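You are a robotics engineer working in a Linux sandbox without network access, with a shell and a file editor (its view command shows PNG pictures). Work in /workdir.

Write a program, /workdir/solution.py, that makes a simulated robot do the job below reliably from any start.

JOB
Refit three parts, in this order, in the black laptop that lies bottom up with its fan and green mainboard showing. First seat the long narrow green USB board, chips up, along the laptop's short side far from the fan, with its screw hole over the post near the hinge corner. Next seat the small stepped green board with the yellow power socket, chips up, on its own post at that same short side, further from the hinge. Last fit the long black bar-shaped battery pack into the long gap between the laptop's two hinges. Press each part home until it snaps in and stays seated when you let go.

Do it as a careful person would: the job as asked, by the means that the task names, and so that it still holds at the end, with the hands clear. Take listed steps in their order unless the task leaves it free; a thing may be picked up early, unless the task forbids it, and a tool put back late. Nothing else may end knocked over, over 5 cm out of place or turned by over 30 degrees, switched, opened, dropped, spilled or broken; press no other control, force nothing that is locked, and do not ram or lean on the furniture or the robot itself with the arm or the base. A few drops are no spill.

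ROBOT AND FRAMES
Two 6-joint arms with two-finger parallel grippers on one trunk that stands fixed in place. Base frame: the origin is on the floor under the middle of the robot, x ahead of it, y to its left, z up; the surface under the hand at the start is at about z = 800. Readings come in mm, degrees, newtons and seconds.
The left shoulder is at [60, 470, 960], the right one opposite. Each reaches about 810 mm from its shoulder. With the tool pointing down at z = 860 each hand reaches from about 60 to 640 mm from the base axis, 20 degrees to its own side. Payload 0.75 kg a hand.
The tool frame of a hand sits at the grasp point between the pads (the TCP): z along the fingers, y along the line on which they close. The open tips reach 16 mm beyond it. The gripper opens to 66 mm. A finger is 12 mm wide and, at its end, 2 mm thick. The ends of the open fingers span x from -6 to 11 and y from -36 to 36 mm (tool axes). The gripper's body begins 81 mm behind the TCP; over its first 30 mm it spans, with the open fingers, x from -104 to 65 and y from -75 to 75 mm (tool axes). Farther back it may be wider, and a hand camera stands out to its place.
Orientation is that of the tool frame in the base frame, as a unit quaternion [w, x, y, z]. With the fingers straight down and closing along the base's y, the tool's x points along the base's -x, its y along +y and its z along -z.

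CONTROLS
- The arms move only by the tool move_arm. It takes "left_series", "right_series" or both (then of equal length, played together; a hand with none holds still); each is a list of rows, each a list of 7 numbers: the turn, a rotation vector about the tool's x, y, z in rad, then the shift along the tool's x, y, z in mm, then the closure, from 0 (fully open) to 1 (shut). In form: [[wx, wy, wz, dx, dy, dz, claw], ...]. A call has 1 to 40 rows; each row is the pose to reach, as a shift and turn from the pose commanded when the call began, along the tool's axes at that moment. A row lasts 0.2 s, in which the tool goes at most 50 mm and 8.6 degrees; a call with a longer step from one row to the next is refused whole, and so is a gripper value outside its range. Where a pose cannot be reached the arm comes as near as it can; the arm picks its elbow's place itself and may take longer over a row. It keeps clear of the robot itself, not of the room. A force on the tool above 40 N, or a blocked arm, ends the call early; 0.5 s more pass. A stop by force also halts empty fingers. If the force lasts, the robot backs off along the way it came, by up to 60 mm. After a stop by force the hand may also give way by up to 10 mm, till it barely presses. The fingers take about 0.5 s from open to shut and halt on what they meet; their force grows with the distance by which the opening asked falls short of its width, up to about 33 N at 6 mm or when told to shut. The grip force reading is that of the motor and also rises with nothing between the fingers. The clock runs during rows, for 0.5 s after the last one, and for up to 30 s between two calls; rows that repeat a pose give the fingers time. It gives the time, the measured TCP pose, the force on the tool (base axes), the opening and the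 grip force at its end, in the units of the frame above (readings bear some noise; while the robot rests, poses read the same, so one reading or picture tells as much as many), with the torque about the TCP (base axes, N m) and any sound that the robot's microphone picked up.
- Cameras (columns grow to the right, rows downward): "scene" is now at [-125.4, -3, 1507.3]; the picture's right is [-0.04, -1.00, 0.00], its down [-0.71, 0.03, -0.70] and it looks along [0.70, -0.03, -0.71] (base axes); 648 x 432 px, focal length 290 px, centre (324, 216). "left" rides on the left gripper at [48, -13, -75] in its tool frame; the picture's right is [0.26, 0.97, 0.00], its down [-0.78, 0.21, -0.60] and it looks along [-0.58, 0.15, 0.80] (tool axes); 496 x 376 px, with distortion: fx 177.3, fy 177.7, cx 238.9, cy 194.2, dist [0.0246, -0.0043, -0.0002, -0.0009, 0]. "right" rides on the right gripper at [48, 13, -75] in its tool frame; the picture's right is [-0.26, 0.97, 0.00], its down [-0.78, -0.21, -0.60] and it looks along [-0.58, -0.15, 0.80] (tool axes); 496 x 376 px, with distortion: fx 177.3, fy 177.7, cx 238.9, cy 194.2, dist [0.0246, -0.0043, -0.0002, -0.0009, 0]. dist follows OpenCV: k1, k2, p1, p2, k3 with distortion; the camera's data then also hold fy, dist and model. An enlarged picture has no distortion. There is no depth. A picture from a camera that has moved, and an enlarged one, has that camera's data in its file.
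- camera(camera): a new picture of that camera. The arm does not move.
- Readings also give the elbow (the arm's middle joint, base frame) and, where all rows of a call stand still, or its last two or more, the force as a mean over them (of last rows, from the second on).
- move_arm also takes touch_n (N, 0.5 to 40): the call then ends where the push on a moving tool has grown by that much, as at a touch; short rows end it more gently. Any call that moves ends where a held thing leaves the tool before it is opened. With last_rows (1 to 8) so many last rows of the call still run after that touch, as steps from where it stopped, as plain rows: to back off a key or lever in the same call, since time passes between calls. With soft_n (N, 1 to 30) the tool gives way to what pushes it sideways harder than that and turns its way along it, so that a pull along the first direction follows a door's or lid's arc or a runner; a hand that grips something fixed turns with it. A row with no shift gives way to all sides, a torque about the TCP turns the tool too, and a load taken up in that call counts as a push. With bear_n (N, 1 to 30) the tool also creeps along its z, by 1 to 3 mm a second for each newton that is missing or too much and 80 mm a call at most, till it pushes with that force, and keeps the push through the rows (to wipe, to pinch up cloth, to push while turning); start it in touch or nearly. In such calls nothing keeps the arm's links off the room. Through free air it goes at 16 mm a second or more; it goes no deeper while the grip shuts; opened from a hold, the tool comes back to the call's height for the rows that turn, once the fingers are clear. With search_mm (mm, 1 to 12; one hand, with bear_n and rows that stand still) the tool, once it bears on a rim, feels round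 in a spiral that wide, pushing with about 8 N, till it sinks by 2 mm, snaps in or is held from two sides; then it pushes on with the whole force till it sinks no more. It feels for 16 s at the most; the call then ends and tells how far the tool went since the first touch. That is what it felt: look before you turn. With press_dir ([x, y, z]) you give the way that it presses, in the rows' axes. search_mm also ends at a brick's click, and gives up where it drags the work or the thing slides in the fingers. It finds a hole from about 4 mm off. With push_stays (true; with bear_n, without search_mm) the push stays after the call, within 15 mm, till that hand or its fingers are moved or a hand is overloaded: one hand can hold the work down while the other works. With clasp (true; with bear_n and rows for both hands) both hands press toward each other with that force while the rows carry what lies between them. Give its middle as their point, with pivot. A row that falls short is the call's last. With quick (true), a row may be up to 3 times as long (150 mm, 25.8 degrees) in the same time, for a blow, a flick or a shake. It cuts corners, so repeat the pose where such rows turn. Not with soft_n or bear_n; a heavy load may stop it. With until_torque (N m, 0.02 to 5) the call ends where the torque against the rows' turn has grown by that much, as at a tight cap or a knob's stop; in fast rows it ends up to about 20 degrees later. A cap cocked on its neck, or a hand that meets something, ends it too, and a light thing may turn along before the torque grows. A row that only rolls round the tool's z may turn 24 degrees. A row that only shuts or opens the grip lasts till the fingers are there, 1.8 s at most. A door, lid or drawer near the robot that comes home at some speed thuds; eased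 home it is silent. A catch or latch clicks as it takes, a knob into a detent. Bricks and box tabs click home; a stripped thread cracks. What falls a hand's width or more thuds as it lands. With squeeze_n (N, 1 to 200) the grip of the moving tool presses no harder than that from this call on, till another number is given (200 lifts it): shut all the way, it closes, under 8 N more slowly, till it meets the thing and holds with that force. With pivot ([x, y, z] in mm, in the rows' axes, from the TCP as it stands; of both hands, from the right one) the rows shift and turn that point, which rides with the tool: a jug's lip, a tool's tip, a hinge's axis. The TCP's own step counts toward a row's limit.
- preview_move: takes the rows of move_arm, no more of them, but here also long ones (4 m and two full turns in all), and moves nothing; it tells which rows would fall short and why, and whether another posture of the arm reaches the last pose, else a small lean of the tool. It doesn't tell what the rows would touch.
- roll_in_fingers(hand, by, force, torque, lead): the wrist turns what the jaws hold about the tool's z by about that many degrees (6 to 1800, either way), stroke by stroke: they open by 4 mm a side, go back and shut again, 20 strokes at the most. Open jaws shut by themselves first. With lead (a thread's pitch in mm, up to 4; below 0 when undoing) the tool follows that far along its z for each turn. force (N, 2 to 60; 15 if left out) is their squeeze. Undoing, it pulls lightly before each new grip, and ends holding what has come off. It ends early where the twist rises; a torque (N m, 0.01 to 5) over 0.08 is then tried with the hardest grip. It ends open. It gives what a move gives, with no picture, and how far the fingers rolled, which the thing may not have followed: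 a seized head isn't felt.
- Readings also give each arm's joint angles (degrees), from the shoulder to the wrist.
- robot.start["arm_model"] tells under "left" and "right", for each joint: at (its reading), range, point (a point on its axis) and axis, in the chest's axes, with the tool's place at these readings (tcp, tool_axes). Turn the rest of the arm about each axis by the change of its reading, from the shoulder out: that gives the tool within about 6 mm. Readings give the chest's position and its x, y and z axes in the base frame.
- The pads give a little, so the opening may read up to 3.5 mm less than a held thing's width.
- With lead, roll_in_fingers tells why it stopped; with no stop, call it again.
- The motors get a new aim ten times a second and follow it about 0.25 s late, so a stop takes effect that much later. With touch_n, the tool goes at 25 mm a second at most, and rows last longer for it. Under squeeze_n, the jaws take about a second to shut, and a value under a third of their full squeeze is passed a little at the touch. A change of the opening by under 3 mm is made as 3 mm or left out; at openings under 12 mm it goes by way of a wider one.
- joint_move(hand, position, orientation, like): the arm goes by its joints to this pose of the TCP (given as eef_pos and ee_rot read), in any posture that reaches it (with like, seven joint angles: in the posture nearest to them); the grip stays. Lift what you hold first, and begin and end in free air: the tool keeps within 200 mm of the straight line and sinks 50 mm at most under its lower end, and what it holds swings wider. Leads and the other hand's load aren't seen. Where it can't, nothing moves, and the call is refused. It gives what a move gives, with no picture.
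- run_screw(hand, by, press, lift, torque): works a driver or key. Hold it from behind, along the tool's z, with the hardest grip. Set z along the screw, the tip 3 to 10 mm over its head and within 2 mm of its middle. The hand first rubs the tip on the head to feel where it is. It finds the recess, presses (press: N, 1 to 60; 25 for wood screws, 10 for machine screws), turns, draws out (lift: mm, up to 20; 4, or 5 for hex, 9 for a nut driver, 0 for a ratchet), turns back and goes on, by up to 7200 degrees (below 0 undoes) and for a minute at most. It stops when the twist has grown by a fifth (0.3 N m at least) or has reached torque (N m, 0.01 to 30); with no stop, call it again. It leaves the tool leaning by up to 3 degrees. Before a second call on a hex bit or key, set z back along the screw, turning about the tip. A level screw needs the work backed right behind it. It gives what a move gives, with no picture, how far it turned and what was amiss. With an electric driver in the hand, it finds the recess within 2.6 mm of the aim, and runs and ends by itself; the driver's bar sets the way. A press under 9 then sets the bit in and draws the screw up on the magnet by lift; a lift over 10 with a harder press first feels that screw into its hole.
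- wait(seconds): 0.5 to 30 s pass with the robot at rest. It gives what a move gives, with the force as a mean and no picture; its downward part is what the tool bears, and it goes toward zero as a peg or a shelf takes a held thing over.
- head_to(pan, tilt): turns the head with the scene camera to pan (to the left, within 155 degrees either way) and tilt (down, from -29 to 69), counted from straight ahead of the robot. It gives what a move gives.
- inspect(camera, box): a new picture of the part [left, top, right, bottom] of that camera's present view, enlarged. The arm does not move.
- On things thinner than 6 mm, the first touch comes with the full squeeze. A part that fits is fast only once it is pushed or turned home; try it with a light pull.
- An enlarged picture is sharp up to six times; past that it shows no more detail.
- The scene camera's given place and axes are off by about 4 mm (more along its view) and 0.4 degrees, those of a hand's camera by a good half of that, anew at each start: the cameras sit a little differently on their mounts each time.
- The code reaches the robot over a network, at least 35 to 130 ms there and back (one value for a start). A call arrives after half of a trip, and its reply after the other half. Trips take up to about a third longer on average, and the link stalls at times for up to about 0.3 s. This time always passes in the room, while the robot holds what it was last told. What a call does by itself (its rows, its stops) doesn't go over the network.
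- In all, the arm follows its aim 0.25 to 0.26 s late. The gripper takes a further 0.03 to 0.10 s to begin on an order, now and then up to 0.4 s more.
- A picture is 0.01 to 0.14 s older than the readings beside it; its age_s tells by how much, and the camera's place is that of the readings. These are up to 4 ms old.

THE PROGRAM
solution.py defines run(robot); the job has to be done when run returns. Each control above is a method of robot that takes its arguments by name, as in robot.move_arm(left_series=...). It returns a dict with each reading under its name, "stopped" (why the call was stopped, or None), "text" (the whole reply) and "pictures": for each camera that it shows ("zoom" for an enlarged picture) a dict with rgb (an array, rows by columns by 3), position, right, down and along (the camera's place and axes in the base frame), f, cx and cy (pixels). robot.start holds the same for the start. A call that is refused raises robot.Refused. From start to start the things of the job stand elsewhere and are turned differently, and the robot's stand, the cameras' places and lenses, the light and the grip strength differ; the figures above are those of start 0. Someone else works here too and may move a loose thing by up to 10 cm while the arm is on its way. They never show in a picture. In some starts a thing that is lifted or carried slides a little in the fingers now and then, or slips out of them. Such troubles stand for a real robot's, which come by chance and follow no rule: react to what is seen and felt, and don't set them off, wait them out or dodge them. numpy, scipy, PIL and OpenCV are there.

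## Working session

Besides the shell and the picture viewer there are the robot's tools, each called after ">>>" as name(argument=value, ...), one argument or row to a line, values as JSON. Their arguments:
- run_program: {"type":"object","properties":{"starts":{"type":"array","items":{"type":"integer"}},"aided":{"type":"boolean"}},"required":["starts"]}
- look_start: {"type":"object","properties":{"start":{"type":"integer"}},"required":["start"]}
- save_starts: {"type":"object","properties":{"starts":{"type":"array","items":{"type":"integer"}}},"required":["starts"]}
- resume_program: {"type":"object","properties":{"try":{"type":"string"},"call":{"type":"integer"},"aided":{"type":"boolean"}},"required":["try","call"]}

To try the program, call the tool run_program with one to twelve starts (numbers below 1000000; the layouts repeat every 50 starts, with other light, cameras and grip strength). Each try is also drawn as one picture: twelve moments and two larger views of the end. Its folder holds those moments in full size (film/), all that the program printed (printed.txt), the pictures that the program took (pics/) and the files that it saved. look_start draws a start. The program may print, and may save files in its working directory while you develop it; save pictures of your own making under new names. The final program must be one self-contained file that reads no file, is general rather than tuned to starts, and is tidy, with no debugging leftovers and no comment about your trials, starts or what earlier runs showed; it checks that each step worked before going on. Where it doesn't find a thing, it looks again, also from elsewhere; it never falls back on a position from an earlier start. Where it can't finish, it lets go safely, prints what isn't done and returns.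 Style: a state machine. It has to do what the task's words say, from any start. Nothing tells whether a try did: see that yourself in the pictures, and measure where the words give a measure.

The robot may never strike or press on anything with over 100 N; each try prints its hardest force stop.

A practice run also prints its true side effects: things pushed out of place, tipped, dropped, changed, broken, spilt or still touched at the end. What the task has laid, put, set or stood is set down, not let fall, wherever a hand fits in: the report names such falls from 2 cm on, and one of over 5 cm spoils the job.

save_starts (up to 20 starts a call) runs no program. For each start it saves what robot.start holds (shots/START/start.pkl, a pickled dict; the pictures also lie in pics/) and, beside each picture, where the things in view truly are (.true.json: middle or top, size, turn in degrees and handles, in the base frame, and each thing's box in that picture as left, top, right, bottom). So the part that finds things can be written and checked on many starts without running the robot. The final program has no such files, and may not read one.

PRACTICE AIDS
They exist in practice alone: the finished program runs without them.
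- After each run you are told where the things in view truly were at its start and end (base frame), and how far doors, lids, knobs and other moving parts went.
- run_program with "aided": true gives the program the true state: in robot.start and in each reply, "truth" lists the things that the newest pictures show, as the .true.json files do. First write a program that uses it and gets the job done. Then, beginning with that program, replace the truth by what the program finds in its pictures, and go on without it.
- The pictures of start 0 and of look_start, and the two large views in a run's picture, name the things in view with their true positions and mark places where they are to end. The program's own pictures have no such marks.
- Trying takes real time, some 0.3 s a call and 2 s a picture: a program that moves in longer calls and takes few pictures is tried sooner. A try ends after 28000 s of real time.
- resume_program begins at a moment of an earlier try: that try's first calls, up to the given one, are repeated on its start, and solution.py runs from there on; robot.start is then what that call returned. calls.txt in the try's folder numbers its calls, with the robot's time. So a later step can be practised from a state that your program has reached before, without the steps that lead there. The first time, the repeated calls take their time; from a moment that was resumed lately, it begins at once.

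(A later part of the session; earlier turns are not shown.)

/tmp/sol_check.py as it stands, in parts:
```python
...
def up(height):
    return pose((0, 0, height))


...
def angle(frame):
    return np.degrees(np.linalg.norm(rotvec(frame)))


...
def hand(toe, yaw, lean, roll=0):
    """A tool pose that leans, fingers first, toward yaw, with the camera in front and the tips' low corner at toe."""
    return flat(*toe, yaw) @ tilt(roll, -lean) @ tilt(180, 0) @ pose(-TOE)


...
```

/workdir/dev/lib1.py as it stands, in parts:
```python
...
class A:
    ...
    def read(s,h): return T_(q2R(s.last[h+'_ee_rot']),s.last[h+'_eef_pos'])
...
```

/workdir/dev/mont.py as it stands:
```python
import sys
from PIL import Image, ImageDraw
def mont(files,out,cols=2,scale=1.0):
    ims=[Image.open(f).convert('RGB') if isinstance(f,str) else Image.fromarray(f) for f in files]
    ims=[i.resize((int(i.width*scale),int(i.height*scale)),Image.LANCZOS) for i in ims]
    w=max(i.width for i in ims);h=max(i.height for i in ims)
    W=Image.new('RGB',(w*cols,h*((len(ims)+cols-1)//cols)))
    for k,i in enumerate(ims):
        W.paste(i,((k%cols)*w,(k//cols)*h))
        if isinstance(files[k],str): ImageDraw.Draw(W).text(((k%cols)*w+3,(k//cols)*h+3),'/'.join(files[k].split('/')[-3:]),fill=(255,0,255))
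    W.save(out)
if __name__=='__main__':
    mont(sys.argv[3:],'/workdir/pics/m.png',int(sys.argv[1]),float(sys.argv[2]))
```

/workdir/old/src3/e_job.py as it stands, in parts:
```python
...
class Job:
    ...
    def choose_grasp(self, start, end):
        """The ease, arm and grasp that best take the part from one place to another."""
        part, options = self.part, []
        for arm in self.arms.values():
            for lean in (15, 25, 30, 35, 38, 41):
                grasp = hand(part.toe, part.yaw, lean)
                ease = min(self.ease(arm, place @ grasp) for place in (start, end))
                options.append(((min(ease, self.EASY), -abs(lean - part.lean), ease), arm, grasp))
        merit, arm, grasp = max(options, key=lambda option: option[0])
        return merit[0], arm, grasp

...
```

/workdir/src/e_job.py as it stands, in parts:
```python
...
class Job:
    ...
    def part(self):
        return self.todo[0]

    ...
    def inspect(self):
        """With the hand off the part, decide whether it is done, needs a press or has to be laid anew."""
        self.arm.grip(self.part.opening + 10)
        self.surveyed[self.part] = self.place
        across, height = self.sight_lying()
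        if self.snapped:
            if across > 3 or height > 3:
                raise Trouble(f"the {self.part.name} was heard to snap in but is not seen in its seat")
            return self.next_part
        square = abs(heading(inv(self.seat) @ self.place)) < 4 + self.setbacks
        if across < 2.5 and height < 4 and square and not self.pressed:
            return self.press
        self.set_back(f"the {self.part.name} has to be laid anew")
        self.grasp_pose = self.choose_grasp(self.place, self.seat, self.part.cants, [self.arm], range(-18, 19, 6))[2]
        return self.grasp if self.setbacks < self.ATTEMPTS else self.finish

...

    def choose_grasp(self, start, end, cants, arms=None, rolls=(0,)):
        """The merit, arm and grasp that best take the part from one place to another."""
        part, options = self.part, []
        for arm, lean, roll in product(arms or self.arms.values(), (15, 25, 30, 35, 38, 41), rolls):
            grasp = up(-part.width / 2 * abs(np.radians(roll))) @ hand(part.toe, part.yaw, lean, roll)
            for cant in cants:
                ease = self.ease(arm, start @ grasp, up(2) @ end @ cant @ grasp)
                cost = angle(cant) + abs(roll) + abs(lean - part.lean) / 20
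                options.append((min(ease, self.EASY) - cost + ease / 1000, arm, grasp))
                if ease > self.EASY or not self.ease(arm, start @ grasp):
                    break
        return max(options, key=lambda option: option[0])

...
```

>>> run_program(
  starts=[8,10,13],
)

```text
start 8: the program ran to its end; ended at 355 s after 261 calls; force stops 0; side effects: none; picture: runs/029_start8/film.png
truly, at the start (base frame, mm): opened laptop middle [574.0, 79.0, 814.0], turned -80.0 degrees; usb board middle [510.0, -199.0, 803.0], turned -90.0 degrees; laptop battery pack middle [383.0, 100.0, 809.0], turned -90.0 degrees; nylon spudger middle [657.0, 619.0, 802.0], turned -89.0 degrees; dust brush middle [685.0, 625.0, 808.0], turned -86.0 degrees; left top drawer middle [520.0, 601.0, 635.0], slid to 0.0 (shut 0.0, open 360.0); power jack board middle [628.0, -192.0, 803.0], turned -90.0 degrees; microfibre cloth middle [699.0, 822.0, 803.0], its own corners [[621.0, 898.0, 803.0], [624.0, 750.0, 803.0], [772.0, 749.0, 803.0], [769.0, 897.0, 803.0]], 100% lying open; laptop lid middle [582.0, 80.0, 803.0], turned to -0.0 degrees (shut 0.0, open 135.0)
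truly, at the end (base frame, mm): opened laptop middle [574.0, 79.0, 814.0], turned -80.0 degrees; usb board middle [510.0, -199.0, 803.0], turned -90.0 degrees; clock battery middle [597.0, 250.0, 819.0], turned -80.0 degrees; cooling fan middle [522.0, 184.0, 814.0], turned to 0.0 degrees (shut 0.0, open 360.0); wireless card middle [712.0, -348.0, 801.0], turned -78.0 degrees; power jack board middle [622.0, -68.0, 814.0], turned -86.0 degrees; laptop battery pack middle [475.0, 62.0, 816.0], turned -80.0 degrees; black aerial lead middle [590.0, -18.0, 811.0]; grey aerial lead middle [596.0, -20.0, 811.0]; nylon spudger middle [657.0, 619.0, 802.0], turned -89.0 degrees; laptop lid middle [582.0, 81.0, 803.0], turned to -0.0 degrees (shut 0.0, open 135.0); dust brush middle [685.0, 625.0, 808.0], turned -86.0 degrees
truly, parts that move: left top drawer slides from 0 (shut) to 360 (open) mm: 0 at the start, 0 to 0 on the way, 0 at the end; laptop lid turns from 0 (shut) to 135 (open) degrees: -0 at the start, -0 to -0 on the way, -0 at the end; cooling fan turns from 0 (shut) to 360 (open) degrees: -0 at the start, -0 to -0 on the way, 0 at the end; right top drawer slides from 0 (shut) to 340 (open) mm: 0 at the start, 0 to 0 on the way, 0 at the end
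land: dropped
the power socket board has to be laid anew
land: dropped
land: dropped
the battery pack has to be laid anew
land: dropped
the battery pack has to be laid anew
All three parts are seated.

start 10: the program ran to its end; ended at 329 s after 226 calls; force stops 0; side effects: battery pack tipped; picture: runs/029_start10/film.png
truly, at the start (base frame, mm): opened laptop middle [520.0, 130.0, 814.0], turned -75.0 degrees; laptop battery pack middle [333.0, 200.0, 809.0], turned -90.0 degrees; cooling fan middle [459.0, 229.0, 814.0], turned to -0.0 degrees (shut 0.0, open 360.0); clock battery middle [528.0, 302.0, 819.0], turned -75.0 degrees; laptop lid middle [528.0, 132.0, 803.0], turned to -0.0 degrees (shut 0.0, open 135.0); usb board middle [460.0, -99.0, 803.0], turned -90.0 degrees; power jack board middle [579.0, -92.0, 803.0], turned -90.0 degrees
truly, at the end (base frame, mm): opened laptop middle [520.0, 130.0, 814.0], turned -75.0 degrees; clock battery middle [528.0, 302.0, 819.0], turned -75.0 degrees; cooling fan middle [459.0, 229.0, 814.0], turned to -0.0 degrees (shut 0.0, open 360.0); usb board middle [460.0, -99.0, 803.0], turned -90.0 degrees; wireless card middle [662.0, -248.0, 801.0], turned -78.0 degrees; laptop lid middle [528.0, 132.0, 803.0], turned to -0.0 degrees (shut 0.0, open 135.0); laptop battery pack middle [391.0, 86.0, 818.0], turned -79.0 degrees; power jack board middle [583.0, -12.0, 814.0], turned -71.0 degrees; red tester screwdriver middle [801.0, -338.0, 811.0], turned -123.0 degrees; nylon spudger middle [607.0, 720.0, 802.0], turned -89.0 degrees
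truly, parts that move: cooling fan turns from 0 (shut) to 360 (open) degrees: -0 at the start, -0 to -0 on the way, -0 at the end; laptop lid turns from 0 (shut) to 135 (open) degrees: -0 at the start, -0 to -0 on the way, -0 at the end; right top drawer slides from 0 (shut) to 340 (open) mm: 0 at the start, 0 to 0 on the way, 0 at the end; middle top drawer slides from 0 (shut) to 340 (open) mm: 0 at the start, 0 to 0 on the way, 0 at the end
land: dropped
the power socket board has to be laid anew
land: dropped
land: dropped
approach: the battery pack is not where it was
approach: the battery pack is not where it was
approach: the battery pack is not where it was
approach: the battery pack is not where it was
approach: the battery pack is not where it was
Not done: battery pack

start 13: the program ran to its end; ended at 351 s after 268 calls; force stops 0; side effects: none; picture: runs/029_start13/film.png
truly, at the start (base frame, mm): opened laptop middle [511.0, 154.0, 814.0], turned -90.0 degrees; laptop battery pack middle [333.0, 150.0, 809.0], turned -90.0 degrees; cooling fan middle [479.0, 266.0, 814.0], turned to -0.0 degrees (shut 0.0, open 360.0); laptop lid middle [520.0, 154.0, 803.0], turned to -0.0 degrees (shut 0.0, open 135.0); clock battery middle [564.0, 318.0, 819.0], turned -90.0 degrees; usb board middle [460.0, -149.0, 803.0], turned -90.0 degrees; power jack board middle [579.0, -142.0, 803.0], turned -90.0 degrees
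truly, at the end (base frame, mm): opened laptop middle [511.0, 156.0, 814.0], turned -90.0 degrees; cooling fan middle [478.0, 267.0, 814.0], turned to -0.0 degrees (shut 0.0, open 360.0); clock battery middle [564.0, 319.0, 819.0], turned -90.0 degrees; usb board middle [460.0, -149.0, 803.0], turned -90.0 degrees; laptop battery pack middle [411.0, 156.0, 816.0], turned -90.0 degrees; wireless card middle [662.0, -298.0, 801.0], turned -78.0 degrees; laptop lid middle [520.0, 156.0, 803.0], turned to -0.0 degrees (shut 0.0, open 135.0); black aerial plug middle [522.0, 108.0, 811.0], turned -65.0 degrees; grey aerial plug middle [525.0, 108.0, 811.0], turned -60.0 degrees; power jack board middle [534.0, 2.0, 814.0], turned -91.0 degrees; black aerial lead middle [512.0, 56.0, 811.0]; grey aerial lead middle [515.0, 55.0, 811.0]; nylon spudger middle [607.0, 670.0, 802.0], turned -89.0 degrees; red tester screwdriver middle [801.0, -388.0, 811.0], turned -123.0 degrees; dust brush middle [635.0, 675.0, 808.0], turned -86.0 degrees
truly, parts that move: cooling fan turns from 0 (shut) to 360 (open) degrees: -0 at the start, -0 to -0 on the way, -0 at the end; laptop lid turns from 0 (shut) to 135 (open) degrees: -0 at the start, -0 to -0 on the way, -0 at the end; right top drawer slides from 0 (shut) to 340 (open) mm: 0 at the start, 0 to 0 on the way, 0 at the end
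land: dropped
the power socket board has to be laid anew
land: dropped
land: dropped
land: dropped
the battery pack has to be laid anew
All three parts are seated.
```

```bash
cd /workdir; ./ss 029 8 10 13 | grep -v "^plan\|^tip\|land: dropped" | uniq; ./lg 029 10 | awk '/DROP/{n++} n==3' | head -24; ls runs/029_start10/v* | tail -8
```

```text
#### 8
   grasp(9): 18 g 0.74*10 [-0.9 -0.2 0.4] [-0.3 -0 0.6] 19.6 grasp_pose [-0 -38 -0] bend 76
DROP [-5 1 20 1]
   lie: 27 s 0.66*50 0.90*10 [-5.4 2.3 1.1] [6.2 3.4 2.5] toe [-31.7 -5.9 61.2] 39.6
>>> the jack has to be laid anew
   grasp(9): 36 g 0.68*50 [0.5 0 0.2] [0.2 -1 -0.5] 19.4 grasp_pose [-0 -38 -0] bend 54
DROP [-1 1 18 -1]
   lie: 45 s 0.72*10 0.92*10 [0.3 0 0.4] [0.7 -4.8 -5.8] toe [-31.5 -16.4 61.1] 39.6
   snap
   lie: 47 s 0.68*50 0.93 [-0.2 0.1 -0.2] [-0.2 -0.3 -5.6] toe [-19.7 -11.4 33.2] 40.0
   grasp(6): 54 g 0.81 [-0.3 0.4 0.3] [-0.2 -0.2 0.1] 18.9 grasp_pose [-20 -20 -88] bend 101
DROP [-2 -1 19 1]
   lie: 61 s 0.76*10 0.94*4 [-3.1 -1.3 0.5] [0.2 0.2 2] toe [4.7 -10.4 65] 45.6
>>> the bat has to be laid anew
   grasp(7): 68 g 0.85 [-0.3 0.2 -0.6] [-0.3 -0.4 -0.1] 18.9 grasp_pose [-20 -20 -88] bend 77
DROP [0 -0 14 -1]
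   lie: 75 s 0.82*4 0.96*4 [-11.7 -1.3 -4.3] [-0.1 -8.5 -5.6] toe [15.3 -7.7 55.9] 45.6
>>> the bat has to be laid anew
   grasp(7): 82 g 0.82 [-0.3 0.5 -0.6] [-0 0.2 -0] 18.9 grasp_pose [-20 -20 -88] bend 83
   snap
   rel(8): 90 s 0.88 0.92 [0.5 0.4 2] [0.2 0.5 0.1] toe [-0.2 -4.6 7.3] 18.9 cant [0 0] bend 77
   lie: 91 s 0.85*4 0.94 [1.8 0.3 1] [-1 -4.8 0.5] toe [2.6 -4.9 33.7] 45.8
>>> All three parts are seated.
end 354.5
#### 10
   grasp(8): 21 g 0.81 [-0.2 -0.1 -0.9] [0.9 1 0.8] 19.6 grasp_pose [-0 -35 -0] bend 65
DROP [-5 5 18 1]
   lie: 30 s 0.80*4 0.96*4 [8.5 -1 -0.1] [6.2 9 -12.9] toe [-64.6 -13 53.2] 39.5
>>> the jack has to be laid anew
   grasp(9): 39 g 0.83*4 [-0.2 0.1 -0.7] [-6.3 -0.4 -6.5] 19.6 grasp_pose [11 -41 -4] bend 50
DROP [1 -1 19 -0]
   lie: 48 s 0.83 0.95*4 [0 0.1 1.2] [-0.4 -1.1 3.9] toe [-46.4 -6 58.9] 40.2
   snap
   lie: 50 s 0.83 0.95 [0.1 -0.1 0.2] [-0.2 -0.2 3.6] toe [-19.1 -9 36.7] 39.9
   grasp(7): 58 g 0.85 [-0.4 -0.1 -0.4] [-0.5 -0.1 -0] 18.5 grasp_pose [-20 -20 -88] bend 124
DROP [1 -10 19 -2]
>>> approach: the bat is not where it was
>>> Not done: bat
end 329.1
#### 13
   grasp(8): 21 g 0.78 [-0.4 -0.2 -0.9] [-0 -0.3 -0.3] 19.6 grasp_pose [-0 -38 -0] bend 82
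DROP [5 3 16 4]
   lie: 30 s 0.81 0.94*4 [8.9 1.2 0.6] [-0.9 -0.2 -2.4] toe [-35.7 -13.1 59.5] 40.0
>>> the jack has to be laid anew
   grasp(8): 38 g 0.82 [-1.4 0.1 -1.2] [-1.8 -0.3 1.5] 19.6 grasp_pose [-0 -38 -0] bend 49
DROP [-1 -1 20 1]
   lie: 47 s 0.82 0.95*4 [0.2 0.1 0.5] [0.7 0.4 2] toe [-27.2 -22.4 57.8] 40.0
   snap
   lie: 49 s 0.81 0.95 [-0 0 -0.1] [-0.5 -0.3 -0.8] toe [-19.6 -9 31.2] 40.0
   grasp(7): 57 g 0.86 [-0.2 0.7 -0.8] [-0.2 -0.5 -0.1] 18.9 grasp_pose [-20 -20 -88] bend 117
DROP [3 -7 11 -2]
   grasp(7): 70 g 0.85 [-0.2 0.2 -0.3] [-0.4 -0.1 -0.1] 18.9 grasp_pose [-20 -20 -88] bend 117
DROP [-0 1 9 0]
   lie: 77 s 0.63*50 0.90*4 [-4.9 1.5 -4.5] [2 -17.4 -1.4] toe [16.8 -12.9 75.2] 46.2
>>> the bat has to be laid anew
   grasp(9): 86 g 0.87 [-0.2 0.8 0.1] [0.1 -0.1 -0.2] 18.9 grasp_pose [-20 -20 -88] bend 117
   snap
   rel(6): 92 s 0.84 0.91 [0.5 -0.1 2.7] [0.1 0.5 0.4] toe [-0.1 -4.1 7.6] 18.9 cant [0 0] bend 105
   lie: 93 s 0.71*10 0.91 [1.2 0.2 1] [-0.2 -0.5 0.4] toe [1.3 -5.9 34.3] 45.9
>>> All three parts are seated.
end 350.9
DROP [1 -10 19 -2]
>>> land: dropped
== recover 208.5 bat
== survey 219.7 bat
spot laptop 61 [503.33 131.74 800 0 0 15.03] 0.92
 search bat 63 0.53>0.61 50 off [0.65 0.89 -5.22 1.01 10.52 1.97] 0.5s
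spot bat 63 [360.31 84 800 0 0 12.27] 0.61*50
== plan 220.8 bat
plan left lean 25 False [104, 101]
== approach 220.8 bat
 search bat 64 0.01>0.25 50 off [9.14 0.67 17.88 1.25 -2.02 -8.84] 0.7s
>>> approach: the bat is not where it was
== recover 233.6 bat
== survey 241.8 bat
spot laptop 66 [504.05 135.84 800 0 0 15.03] 0.92
 search bat 68 0.62>0.62 50 off [2.53 -0.63 -6.55 -0.49 7.76 0.36] 0.5s
spot bat 68 [361.32 87.71 800 0 0 10.52] 0.62*50
== plan 243.2 bat
plan left lean 25 False [104, 102]
== approach 243.2 bat
 search bat 69 0.01>0.24 50 off [34.82 -17.19 -4.76 -4.13 -2.41 0.29] 0.7s
>>> approach: the bat is not where it was
== recover 254.6 bat
== survey 262.3 bat
runs/029_start10/v073.jpg
runs/029_start10/v074.jpg
runs/029_start10/v076.jpg
runs/029_start10/v078.jpg
runs/029_start10/v079.jpg
runs/029_start10/v081.jpg
runs/029_start10/v083.jpg
runs/029_start10/v084.jpg
```

```bash
cd /workdir; python3 dev/mont.py 2 1 runs/029_start10/v0{63,64,69,74}.jpg; ./lg 029 13 | awk '/DROP/{n++} n==3' | head -8;  ./lg 029 8 | awk '/DROP/{n++} n==2' | head -30 | grep -v search
```

```text
DROP [3 -7 11 -2]
>>> land: dropped
== recover 210.1 bat
== lay_down 210.1 bat
== recover 220.8 bat
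== survey 232.7 bat
spot laptop 60 [516.09 151.95 800 0 0 -0.66] 0.93
spot bat 62 [330.3 145.83 800 0 0 -0.23] 0.91
DROP [-1 1 18 -1]
>>> land: dropped
== recover 120.2 jack
== survey 133.1 jack
spot laptop 39 [584.46 76.88 800 0 0 9.55] 0.92
spot jack 41 [649.9 -61.21 812 0 0 4.5] 0.88
spot bat 43 [382.04 99.5 800 0 0 0.04] 0.84
== plan 134.3 jack
plan right lean 38 False [48, 51]
== approach 134.3 jack
== inspect 148.3 jack
45 s 0.72*10 0.92*10 [0.3 0 0.4] [0.7 -4.8 -5.8] toe [-31.5 -16.4 61.1] F [-17.06 -15.23 0.37] 39.6
== press 150.5 jack
tip 10 lean 44 bend 60
46 s 0.71*10 0.93*4 [0.1 -0.1 1.1] [0.2 -4.5 -5.9] toe [-24.5 -14.3 20] F [4.35 4.53 -2.43] 39.6
 push 4 F [2.34 3.04 9.17] [628.4 -76.3 813.6]
 !! 168.5 move_arm ['heard: snap'] snap None
 push 7 F [-7.79 -6.25 13.03] [629.1 -77.5 812.8]
 push 2 F [-0.72 0.12 7.73] [629.1 -76.8 812.9]
== inspect 171.9 jack
47 s 0.68*50 0.93 [-0.2 0.1 -0.2] [-0.2 -0.3 -5.6] toe [-19.7 -11.4 33.2] F [-1.24 -1.72 -7.5] 40.0
== next_part 174.0 jack
== plan 176.4 bat
plan left lean 25 False [100, 72]
== approach 185.6 bat
```

View /workdir/pics/m.png

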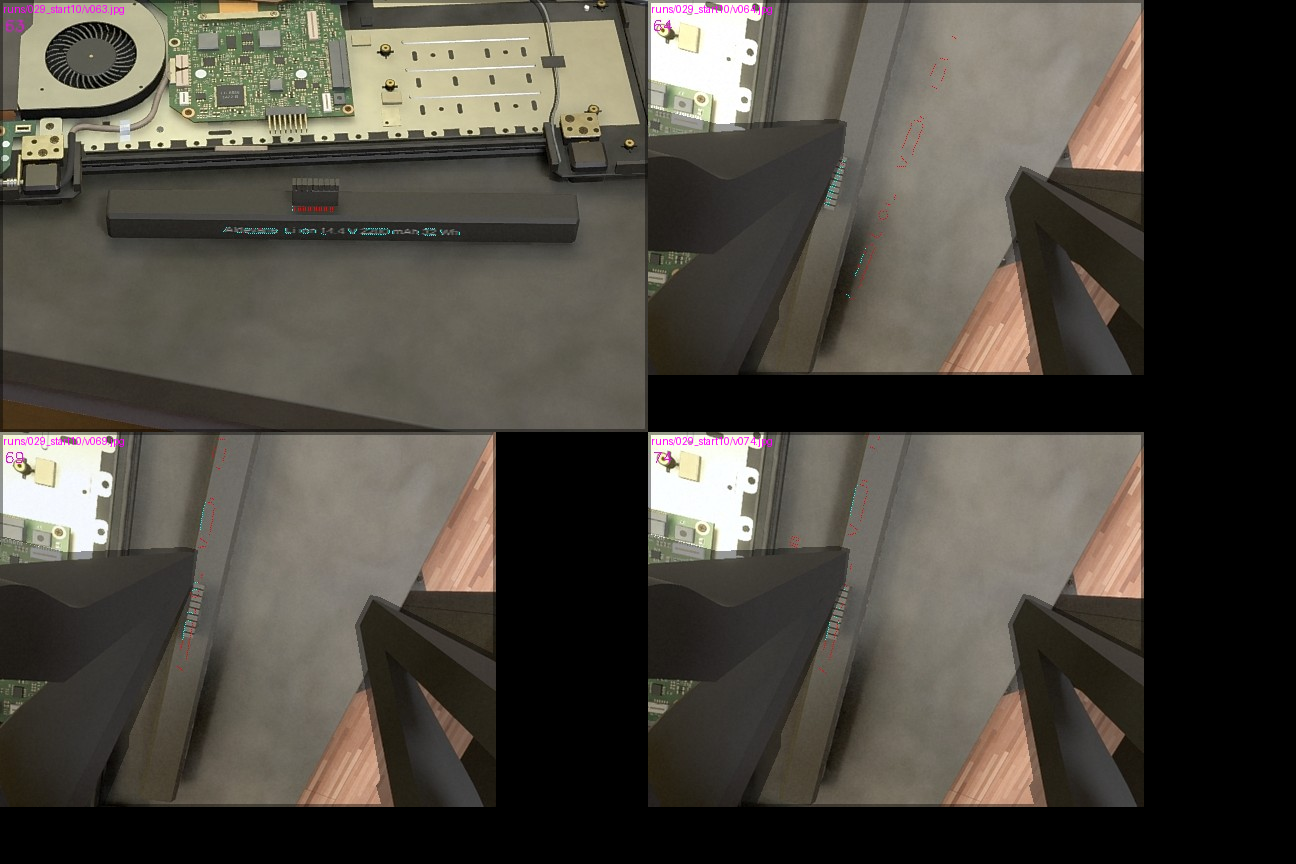

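```bash
cd /workdir; python3 - <<'E'
p='src/e_job.py'; s=open(p).read()
def rep(a,b,n=1):
    global s
    assert s.count(a)==n,(a,s.count(a))
    s=s.replace(a,b)
rep("self.part.cants, [self.arm], range(-18, 19, 6))[2]","self.part.cants, [self.arm])[2]")
rep("cants, arms=None, rolls=(0,)):","cants, arms=None):")
rep('''        part, options = self.part, []
        for arm, lean, roll in''','''        part, options = self.part, []
        rolls = (0, 6, -6, 12, -12) if self.setbacks else (0,)
        for arm, lean, roll in''')
rep("grasp = up(-part.width / 2 * abs(np.radians(roll))) @ hand(","grasp = hand(")
rep("cost = angle(cant) + abs(roll) +","cost = angle(cant) + 2 * abs(roll) +")
open(p,'w').write(s)
E
./mk src/x_debug.py
```

```text
(no output)
```

>>> run_program(
  starts=[61,62,66,68,53,59],
)

```text
start 61: the program ran to its end; ended at 287 s after 246 calls; force stops 0; side effects: none; picture: runs/030_start61/film.png
truly, at the start (base frame, mm): opened laptop middle [606.0, 41.0, 814.0], turned -70.0 degrees; laptop battery pack middle [383.0, 100.0, 809.0], turned -90.0 degrees; cooling fan middle [537.0, 135.0, 814.0], turned to -0.0 degrees (shut 0.0, open 360.0); usb board middle [510.0, -199.0, 803.0], turned -90.0 degrees; clock battery middle [599.0, 213.0, 819.0], turned -70.0 degrees; laptop lid middle [614.0, 44.0, 803.0], turned to -0.0 degrees (shut 0.0, open 135.0); power jack board middle [628.0, -192.0, 803.0], turned -90.0 degrees
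truly, at the end (base frame, mm): opened laptop middle [606.0, 41.0, 814.0], turned -70.0 degrees; clock battery middle [599.0, 213.0, 819.0], turned -70.0 degrees; usb board middle [606.0, -120.0, 815.0], turned -70.0 degrees; cooling fan middle [537.0, 135.0, 814.0], turned to 0.0 degrees (shut 0.0, open 360.0); wireless card middle [712.0, -348.0, 801.0], turned -78.0 degrees; power jack board middle [680.0, -96.0, 814.0], turned -71.0 degrees; laptop battery pack middle [511.0, 7.0, 816.0], turned -70.0 degrees; nylon spudger middle [657.0, 619.0, 802.0], turned -89.0 degrees; black aerial lead middle [639.0, -52.0, 811.0]; grey aerial lead middle [645.0, -52.0, 811.0]; dust brush middle [685.0, 625.0, 808.0], turned -86.0 degrees; black aerial plug middle [629.0, 0.0, 811.0], turned -46.0 degrees; grey aerial plug middle [637.0, 0.0, 811.0], turned -39.0 degrees
truly, parts that move: cooling fan turns from 0 (shut) to 360 (open) degrees: -0 at the start, -0 to -0 on the way, 0 at the end; laptop lid turns from 0 (shut) to 135 (open) degrees: -0 at the start, -0 to -0 on the way, -0 at the end; right top drawer slides from 0 (shut) to 340 (open) mm: 0 at the start, 0 to 0 on the way, 0 at the end
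carry: the right arm was stopped: stopped in row 1 (right hand): the held thing left the tool; the commanded pose is now the measured one
All three parts are seated.

start 62: the program ran to its end; ended at 219 s after 189 calls; force stops 0; side effects: none; picture: runs/030_start62/film.png
truly, at the start (base frame, mm): opened laptop middle [578.0, 112.0, 814.0], turned -82.0 degrees; laptop battery pack middle [383.0, 150.0, 809.0], turned -90.0 degrees; usb board middle [510.0, -149.0, 803.0], turned -90.0 degrees; power jack board middle [628.0, -142.0, 803.0], turned -90.0 degrees; cooling fan middle [530.0, 218.0, 814.0], turned to -0.0 degrees (shut 0.0, open 360.0); black aerial lead middle [591.0, 14.0, 811.0]; grey aerial lead middle [597.0, 12.0, 811.0]; laptop lid middle [586.0, 113.0, 803.0], turned to -0.0 degrees (shut 0.0, open 135.0); clock battery middle [607.0, 281.0, 819.0], turned -82.0 degrees; wireless card middle [712.0, -298.0, 801.0], turned -78.0 degrees
truly, at the end (base frame, mm): opened laptop middle [578.0, 112.0, 814.0], turned -82.0 degrees; cooling fan middle [530.0, 218.0, 814.0], turned to -0.0 degrees (shut 0.0, open 360.0); clock battery middle [607.0, 281.0, 819.0], turned -82.0 degrees; laptop battery pack middle [479.0, 98.0, 816.0], turned -82.0 degrees; usb board middle [544.0, -46.0, 815.0], turned -82.0 degrees; wireless card middle [712.0, -298.0, 801.0], turned -78.0 degrees; laptop lid middle [586.0, 113.0, 803.0], turned to -0.0 degrees (shut 0.0, open 135.0); power jack board middle [622.0, -37.0, 814.0], turned -83.0 degrees; black aerial plug middle [592.0, 67.0, 811.0], turned -58.0 degrees; grey aerial plug middle [600.0, 65.0, 811.0], turned -51.0 degrees; black aerial lead middle [591.0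, 14.0, 811.0]; grey aerial lead middle [597.0, 12.0, 811.0]
truly, parts that move: cooling fan turns from 0 (shut) to 360 (open) degrees: -0 at the start, -0 to -0 on the way, -0 at the end; laptop lid turns from 0 (shut) to 135 (open) degrees: -0 at the start, -0 to -0 on the way, -0 at the end; right top drawer slides from 0 (shut) to 340 (open) mm: 0 at the start, 0 to 0 on the way, 0 at the end
All three parts are seated.

start 66: the program ran to its end; ended at 217 s after 183 calls; force stops 0; side effects: none; picture: runs/030_start66/film.png
truly, at the start (base frame, mm): opened laptop middle [539.0, 162.0, 814.0], turned -88.0 degrees; usb board middle [510.0, -99.0, 803.0], turned -90.0 degrees; laptop battery pack middle [383.0, 200.0, 809.0], turned -90.0 degrees; cooling fan middle [502.0, 272.0, 814.0], turned to -0.0 degrees (shut 0.0, open 360.0); power jack board middle [628.0, -92.0, 803.0], turned -90.0 degrees; laptop lid middle [548.0, 162.0, 803.0], turned to -0.0 degrees (shut 0.0, open 135.0); clock battery middle [586.0, 327.0, 819.0], turned -88.0 degrees
truly, at the end (base frame, mm): opened laptop middle [539.0, 162.0, 814.0], turned -88.0 degrees; cooling fan middle [502.0, 272.0, 814.0], turned to 0.0 degrees (shut 0.0, open 360.0); clock battery middle [585.0, 327.0, 819.0], turned -88.0 degrees; laptop battery pack middle [439.0, 159.0, 816.0], turned -88.0 degrees; laptop lid middle [547.0, 162.0, 803.0], turned to -0.0 degrees (shut 0.0, open 135.0); black aerial plug middle [548.0, 116.0, 811.0], turned -64.0 degrees; wireless card middle [712.0, -248.0, 801.0], turned -78.0 degrees; grey aerial plug middle [556.0, 113.0, 811.0], turned -57.0 degrees; usb board middle [489.0, 9.0, 815.0], turned -88.0 degrees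; black aerial lead middle [542.0, 63.0, 811.0]; power jack board middle [567.0, 9.0, 814.0], turned -89.0 degrees; grey aerial lead middle [548.0, 61.0, 811.0]
truly, parts that move: cooling fan turns from 0 (shut) to 360 (open) degrees: -0 at the start, -0 to -0 on the way, 0 at the end; laptop lid turns from 0 (shut) to 135 (open) degrees: -0 at the start, -0 to -0 on the way, -0 at the end; right top drawer slides from 0 (shut) to 340 (open) mm: 0 at the start, 0 to 0 on the way, 0 at the end
All three parts are seated.

start 68: the program ran to its end; ended at 204 s after 168 calls; force stops 0; side effects: none; picture: runs/030_start68/film.png
truly, at the start (base frame, mm): opened laptop middle [548.0, 153.0, 814.0], turned -96.0 degrees; usb board middle [510.0, -99.0, 803.0], turned -90.0 degrees; black aerial lead middle [538.0, 55.0, 811.0]; grey aerial lead middle [543.0, 52.0, 811.0]; laptop battery pack middle [383.0, 200.0, 809.0], turned -90.0 degrees; power jack board middle [629.0, -92.0, 803.0], turned -90.0 degrees; laptop lid middle [556.0, 152.0, 803.0], turned to -0.0 degrees (shut 0.0, open 135.0); cooling fan middle [526.0, 267.0, 814.0], turned to -0.0 degrees (shut 0.0, open 360.0); wireless card middle [712.0, -248.0, 801.0], turned -78.0 degrees
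truly, at the end (base frame, mm): opened laptop middle [547.0, 153.0, 814.0], turned -96.0 degrees; cooling fan middle [526.0, 267.0, 814.0], turned to -0.0 degrees (shut 0.0, open 360.0); clock battery middle [615.0, 311.0, 819.0], turned -96.0 degrees; laptop battery pack middle [447.0, 163.0, 816.0], turned -96.0 degrees; laptop lid middle [556.0, 152.0, 803.0], turned to -0.0 degrees (shut 0.0, open 135.0); wireless card middle [712.0, -248.0, 801.0], turned -78.0 degrees; black aerial plug middle [551.0, 106.0, 811.0], turned -72.0 degrees; grey aerial plug middle [558.0, 102.0, 811.0], turned -64.0 degrees; usb board middle [477.0, 8.0, 815.0], turned -96.0 degrees; power jack board middle [555.0, -2.0, 814.0], turned -96.0 degrees; black aerial lead middle [537.0, 55.0, 811.0]; grey aerial lead middle [543.0, 52.0, 811.0]
truly, parts that move: laptop lid turns from 0 (shut) to 135 (open) degrees: -0 at the start, -0 to -0 on the way, -0 at the end; cooling fan turns from 0 (shut) to 360 (open) degrees: -0 at the start, -0 to -0 on the way, -0 at the end; right top drawer slides from 0 (shut) to 340 (open) mm: 0 at the start, 0 to 0 on the way, 0 at the end
All three parts are seated.

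start 53: the program ran to its end; ended at 277 s after 220 calls; force stops 0; side effects: none; picture: runs/030_start53/film.png
truly, at the start (base frame, mm): opened laptop middle [534.0, 197.0, 814.0], turned -93.0 degrees; laptop battery pack middle [333.0, 200.0, 809.0], turned -90.0 degrees; cooling fan middle [506.0, 310.0, 814.0], turned to -0.0 degrees (shut 0.0, open 360.0); laptop lid middle [543.0, 197.0, 803.0], turned to -0.0 degrees (shut 0.0, open 135.0); usb board middle [460.0, -99.0, 803.0], turned -90.0 degrees; clock battery middle [593.0, 358.0, 819.0], turned -93.0 degrees; power jack board middle [578.0, -92.0, 803.0], turned -90.0 degrees
truly, at the end (base frame, mm): opened laptop middle [534.0, 197.0, 814.0], turned -93.0 degrees; cooling fan middle [506.0, 310.0, 814.0], turned to 0.0 degrees (shut 0.0, open 360.0); laptop battery pack middle [434.0, 201.0, 816.0], turned -92.0 degrees; clock battery middle [593.0, 358.0, 819.0], turned -93.0 degrees; laptop lid middle [543.0, 197.0, 803.0], turned to -0.0 degrees (shut 0.0, open 135.0); black aerial plug middle [540.0, 150.0, 811.0], turned -68.0 degrees; wireless card middle [662.0, -248.0, 801.0], turned -78.0 degrees; grey aerial plug middle [547.0, 147.0, 811.0], turned -61.0 degrees; black aerial lead middle [529.0, 98.0, 811.0]; grey aerial lead middle [535.0, 95.0, 811.0]; usb board middle [472.0, 48.0, 815.0], turned -92.0 degrees; power jack board middle [551.0, 42.0, 814.0], turned -91.0 degrees; red tester screwdriver middle [800.0, -338.0, 811.0], turned -123.0 degrees
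truly, parts that move: cooling fan turns from 0 (shut) to 360 (open) degrees: -0 at the start, -0 to -0 on the way, 0 at the end; laptop lid turns from 0 (shut) to 135 (open) degrees: -0 at the start, -0 to -0 on the way, -0 at the end; right top drawer slides from 0 (shut) to 340 (open) mm: 0 at the start, 0 to 0 on the way, 0 at the end
All three parts are seated.

start 59: the program ran to its end; ended at 364 s after 291 calls; force stops 1, the hardest at 40 N; side effects: none; picture: runs/030_start59/film.png
truly, at the start (base frame, mm): opened laptop middle [569.0, 102.0, 814.0], turned -100.0 degrees; usb board middle [510.0, -149.0, 803.0], turned -90.0 degrees; laptop battery pack middle [383.0, 150.0, 809.0], turned -90.0 degrees; power jack board middle [628.0, -142.0, 803.0], turned -90.0 degrees; cooling fan middle [556.0, 217.0, 814.0], turned to -0.0 degrees (shut 0.0, open 360.0); laptop lid middle [577.0, 100.0, 803.0], turned to -0.0 degrees (shut 0.0, open 135.0); wireless card middle [712.0, -298.0, 801.0], turned -78.0 degrees; clock battery middle [648.0, 255.0, 819.0], turned -100.0 degrees
truly, at the end (base frame, mm): opened laptop middle [561.0, 106.0, 814.0], turned -101.0 degrees; cooling fan middle [550.0, 222.0, 814.0], turned to 0.1 degrees (shut 0.0, open 360.0); clock battery middle [643.0, 257.0, 819.0], turned -101.0 degrees; laptop battery pack middle [463.0, 125.0, 816.0], turned -101.0 degrees; usb board middle [478.0, -32.0, 815.0], turned -101.0 degrees; power jack board middle [555.0, -49.0, 814.0], turned -99.0 degrees; wireless card middle [712.0, -298.0, 801.0], turned -78.0 degrees; laptop lid middle [569.0, 104.0, 803.0], turned to -0.0 degrees (shut 0.0, open 135.0); grey aerial lead middle [548.0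, 5.0, 811.0]; black aerial lead middle [543.0, 9.0, 811.0]; black aerial plug middle [564.0, 58.0, 811.0], turned -80.0 degrees; grey aerial plug middle [571.0, 53.0, 811.0], turned -74.0 degrees; nylon spudger middle [657.0, 669.0, 802.0], turned -89.0 degrees
truly, parts that move: cooling fan turns from 0 (shut) to 360 (open) degrees: -0 at the start, -0 to 0.1 on the way, 0.1 at the end; laptop lid turns from 0 (shut) to 135 (open) degrees: -0 at the start, -0 to -0 on the way, -0 at the end; right top drawer slides from 0 (shut) to 340 (open) mm: 0 at the start, 0 to 0 on the way, 0 at the end
inspect: the battery pack is not where it was
the battery pack has to be laid anew
grasp: the fingers missed the battery pack
the battery pack has to be laid anew
carry: the left arm was stopped: stopped in row 4 (left hand): the force on the tool passed its limit at 40 N (the readings are from after the stop); the commanded pose is now the measured one
inspect: the battery pack is not where it was
All three parts are seated.
```

```bash
cd /workdir; ./lg 030 59 "== grasp.*bat" | grep -v " g 0\|^spot\|^cal" | cut -c1-140 | head -90
```

```text
== grasp 171.4 bat
 search bat 47 0.49>0.80 4 off [0.83 2.69 -0.34 0.08 0.42 0.4] 0.0s
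== carry 187.2 bat
cant [0 0] bend 80 now [35 24 108 39 39 97]
== land 191.4 bat
 search laptop 54 0.14>0.84 4 off [8.56 0.03 8.46 -2.78 -1.75 0.21] 0.1s
54 s 0.79 0.84*4 [-8 1.3 19.8] [0.8 3.9 -0.2] toe [0 -5.5 8.2] F [-14.4 7.81 -0.88] 18.9
cant [0 0] bend 83 now [31 36 81 31 58 97]
55 s 0.79 0.87 [-0 -1.5 5.3] [-0.4 0.3 -0.6] toe [-0 -5.4 8.1] F [16.48 -7.5 -7.1] 18.9
56 s 0.78 0.85 [0.2 -1.4 5.3] [-0.1 0.5 0.1] toe [-0 -5.4 7.9] F [4.84 -2.06 -4.13] 18.9
57 s 0.78*10 0.86 [0.3 -1.3 5.4] [-0 0.6 0] toe [-0 -5.4 8] F [0.67 0.01 -3.99] 18.9
58 s 0.78*10 0.86 [0.5 -0.4 6] [0.3 0.6 -0.3] toe [0 -5.5 7.9] F [-6.69 4.39 -4.47] 18.9
59 s 0.80 0.85 [0.9 -1.2 5.5] [0.1 0.2 -0.4] toe [0 -5.5 8] F [13.96 -7.26 0.89] 18.9
60 s 0.77*10 0.86 [0.6 -1 5.7] [-0.1 0.4 -0.5] toe [-0 -5.4 7.8] F [2.38 -1.9 -5.03] 18.9
61 s 0.78*10 0.86 [0.5 -0.9 5.8] [-0.1 0.5 -0.5] toe [-0 -5.5 7.8] F [2.86 -1.65 -3.93] 18.9
62 s 0.79 0.86 [-0.2 -0.3 5.6] [0.3 0.8 -0.6] toe [0.1 -5.4 8] F [-1.51 0.64 -4.85] 18.9
63 s 0.77*10 0.87 [1.7 -1.5 5.6] [-0 0.2 -0.2] toe [0.1 -5.5 7.9] F [11.72 -6.11 2.92] 18.9
64 s 0.78 0.85 [0.3 -1.1 5.7] [0 0.7 -0.4] toe [0.1 -5.4 7.8] F [-1.97 0.25 -3.78] 18.9
65 s 0.79 0.86 [1.1 -1.2 5.6] [-0.1 0.3 -0.2] toe [0.1 -5.5 7.8] F [10.38 -5.16 2.13] 18.9
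66 s 0.79 0.86 [1.1 -1.3 5.6] [0 0.4 -0.2] toe [0.1 -5.5 7.9] F [10.05 -5.85 -1.12] 18.9
67 s 0.79 0.85 [0.1 -0.1 5.6] [-0 1 -0.3] toe [0.1 -5.5 7.8] F [0.39 -1.22 -3.5] 18.9
68 s 0.79 0.86 [0.3 0.2 2.1] [-0 0.8 0.4] toe [0.1 -5.5 7.5] F [14.23 -7.13 -0.02] 18.5
 push 4 F [4.49 -2.18 -0.07] [466.4 117.5 821]
 push 7 F [13.04 -7.04 4.15] [466.3 117.5 820.8]
 push 10 F [10.22 -5.57 6.8] [466.4 117.6 820.5]
 push 13 F [8.85 -5.19 7.77] [466.3 117.6 820.5]
 push 16 F [13.49 -7.36 10.33] [466.2 117.7 820.3]
 push 19 F [10.62 -5.96 12.11] [466.1 117.7 820.2]
 !! 222.7 move_arm ['heard: snap'] snap None
 push 22 F [14.66 -8.93 13.87] [466.8 117.7 819.5]
 push 2 F [-2.59 0.97 -4.54] [465.9 118.3 819.6]
== release 224.1 bat
 !! 226.1 move_arm ['heard: pop'] pop None
== inspect 228.1 bat
 search bat 69 0.26>0.58 50 off [0.79 -2.33 -4.17 0.1 -17.03 -0.92] 0.5s
>>> inspect: the bat is not where it was
== recover 230.2 bat
== survey 237.5 bat
 search bat 73 0.47>0.84 13 off [-1.77 -1.63 8.17 0.03 -15.48 0.84] 0.1s
== plan 238.7 bat
plan left lean 25 False [85, 82]
== approach 238.7 bat
 search bat 74 0.04>0.75 10 off [13.54 -0.17 -5.06 -2.38 -0.42 -0.31] 0.2s
== inspect 250.9 bat
 search laptop 75 0.13>0.84 4 off [7.39 -1.99 7.84 -2.87 -1.57 0.03] 0.1s
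75 s 0.76*10 0.84*4 [-4.3 0.1 -5.1] [2.3 1.6 -0.1] toe [-15.2 -6.6 63.7] F [-2.35 1.14 2.38] 45.8
>>> the bat has to be laid anew
grasp_pose [-20 -20 -88] bend 81
== grasp 253.1 bat
 search bat 77 0.51>0.83 4 off [-0.02 2.76 -0.43 -1.5 -0.78 0.21] 0.0s
>>> grasp: the fingers missed the bat
== recover 276.0 bat
== survey 286.3 bat
 search bat 87 0.49>0.84 13 off [-1.39 -2.5 8.16 -0.03 -15.71 0.09] 0.1s
== plan 287.6 bat
plan left lean 25 False [86, 83]
== approach 287.6 bat
 search bat 88 0.03>0.74 10 off [14.26 -0.03 -4.79 -2.32 -0.42 -0.22] 0.2s
== inspect 300.2 bat
 search laptop 89 0.13>0.82 4 off [8.54 -2.71 8.09 -2.89 -1.67 -0.02] 0.1s
89 s 0.78 0.82*4 [-4.4 0.4 -4.9] [2.4 1.7 -0.4] toe [-14.8 -4 63.9] F [-5.22 2.64 1.55] 46.2
>>> the bat has to be laid anew
grasp_pose [-20 -20 -88] bend 82
== grasp 302.6 bat
 search bat 91 0.53>0.82 4 off [-0.01 2.99 -0.32 -1.63 -0.53 0.26] 0.0s
 !! 322.4 move_arm ['heard: snap'] snap None
== carry 322.4 bat
cant [0 0] bend 83 now [32 37 84 32 52 93]
 !! 325.7 move_arm ['stopped in row 4 (left hand): the force on the tool passed its limit at 40 N (the readings are from after the stop); th
>>> carry: the left arm was stopped: stopped in row 4 (left hand): the force on the tool passed its limit at 40 N (the readings are from aft
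== recover 325.7 bat
== release 325.7 bat
== inspect 329.8 bat
 search bat 99 0.55>0.55 50 off [1.21 -2.88 -2.98 -1.39 -2.05 -0.36] 0.5s
>>> inspect: the bat is not where it was
== recover 332.0 bat
== survey 339.5 bat
== plan 340.6 bat
plan left lean 25 False [86, 85]
== approach 340.6 bat
 search bat 104 0.06>0.73 10 off [11.62 0.22 2.73 0.54 0.23 -1.36] 0.2s
== inspect 353.1 bat
 search bat 105 0.58>0.72 10 off [-0.29 -0.94 -1.86 -2.58 0.01 -0.1] 0.1s
 search laptop 105 0.16>0.84 4 off [8.58 -2.48 8.08 -2.82 -1.83 0.07] 0.1s
105 s 0.72*10 0.84*4 [0.6 -0 1.1] [0.8 2.1 -0.4] toe [-11.2 -5.2 58.9] F [0.81 -0.45 3.97] 45.8
== next_part 355.4 bat
== finish 357.6 
>>> All three parts are seated.
end 363.9
```

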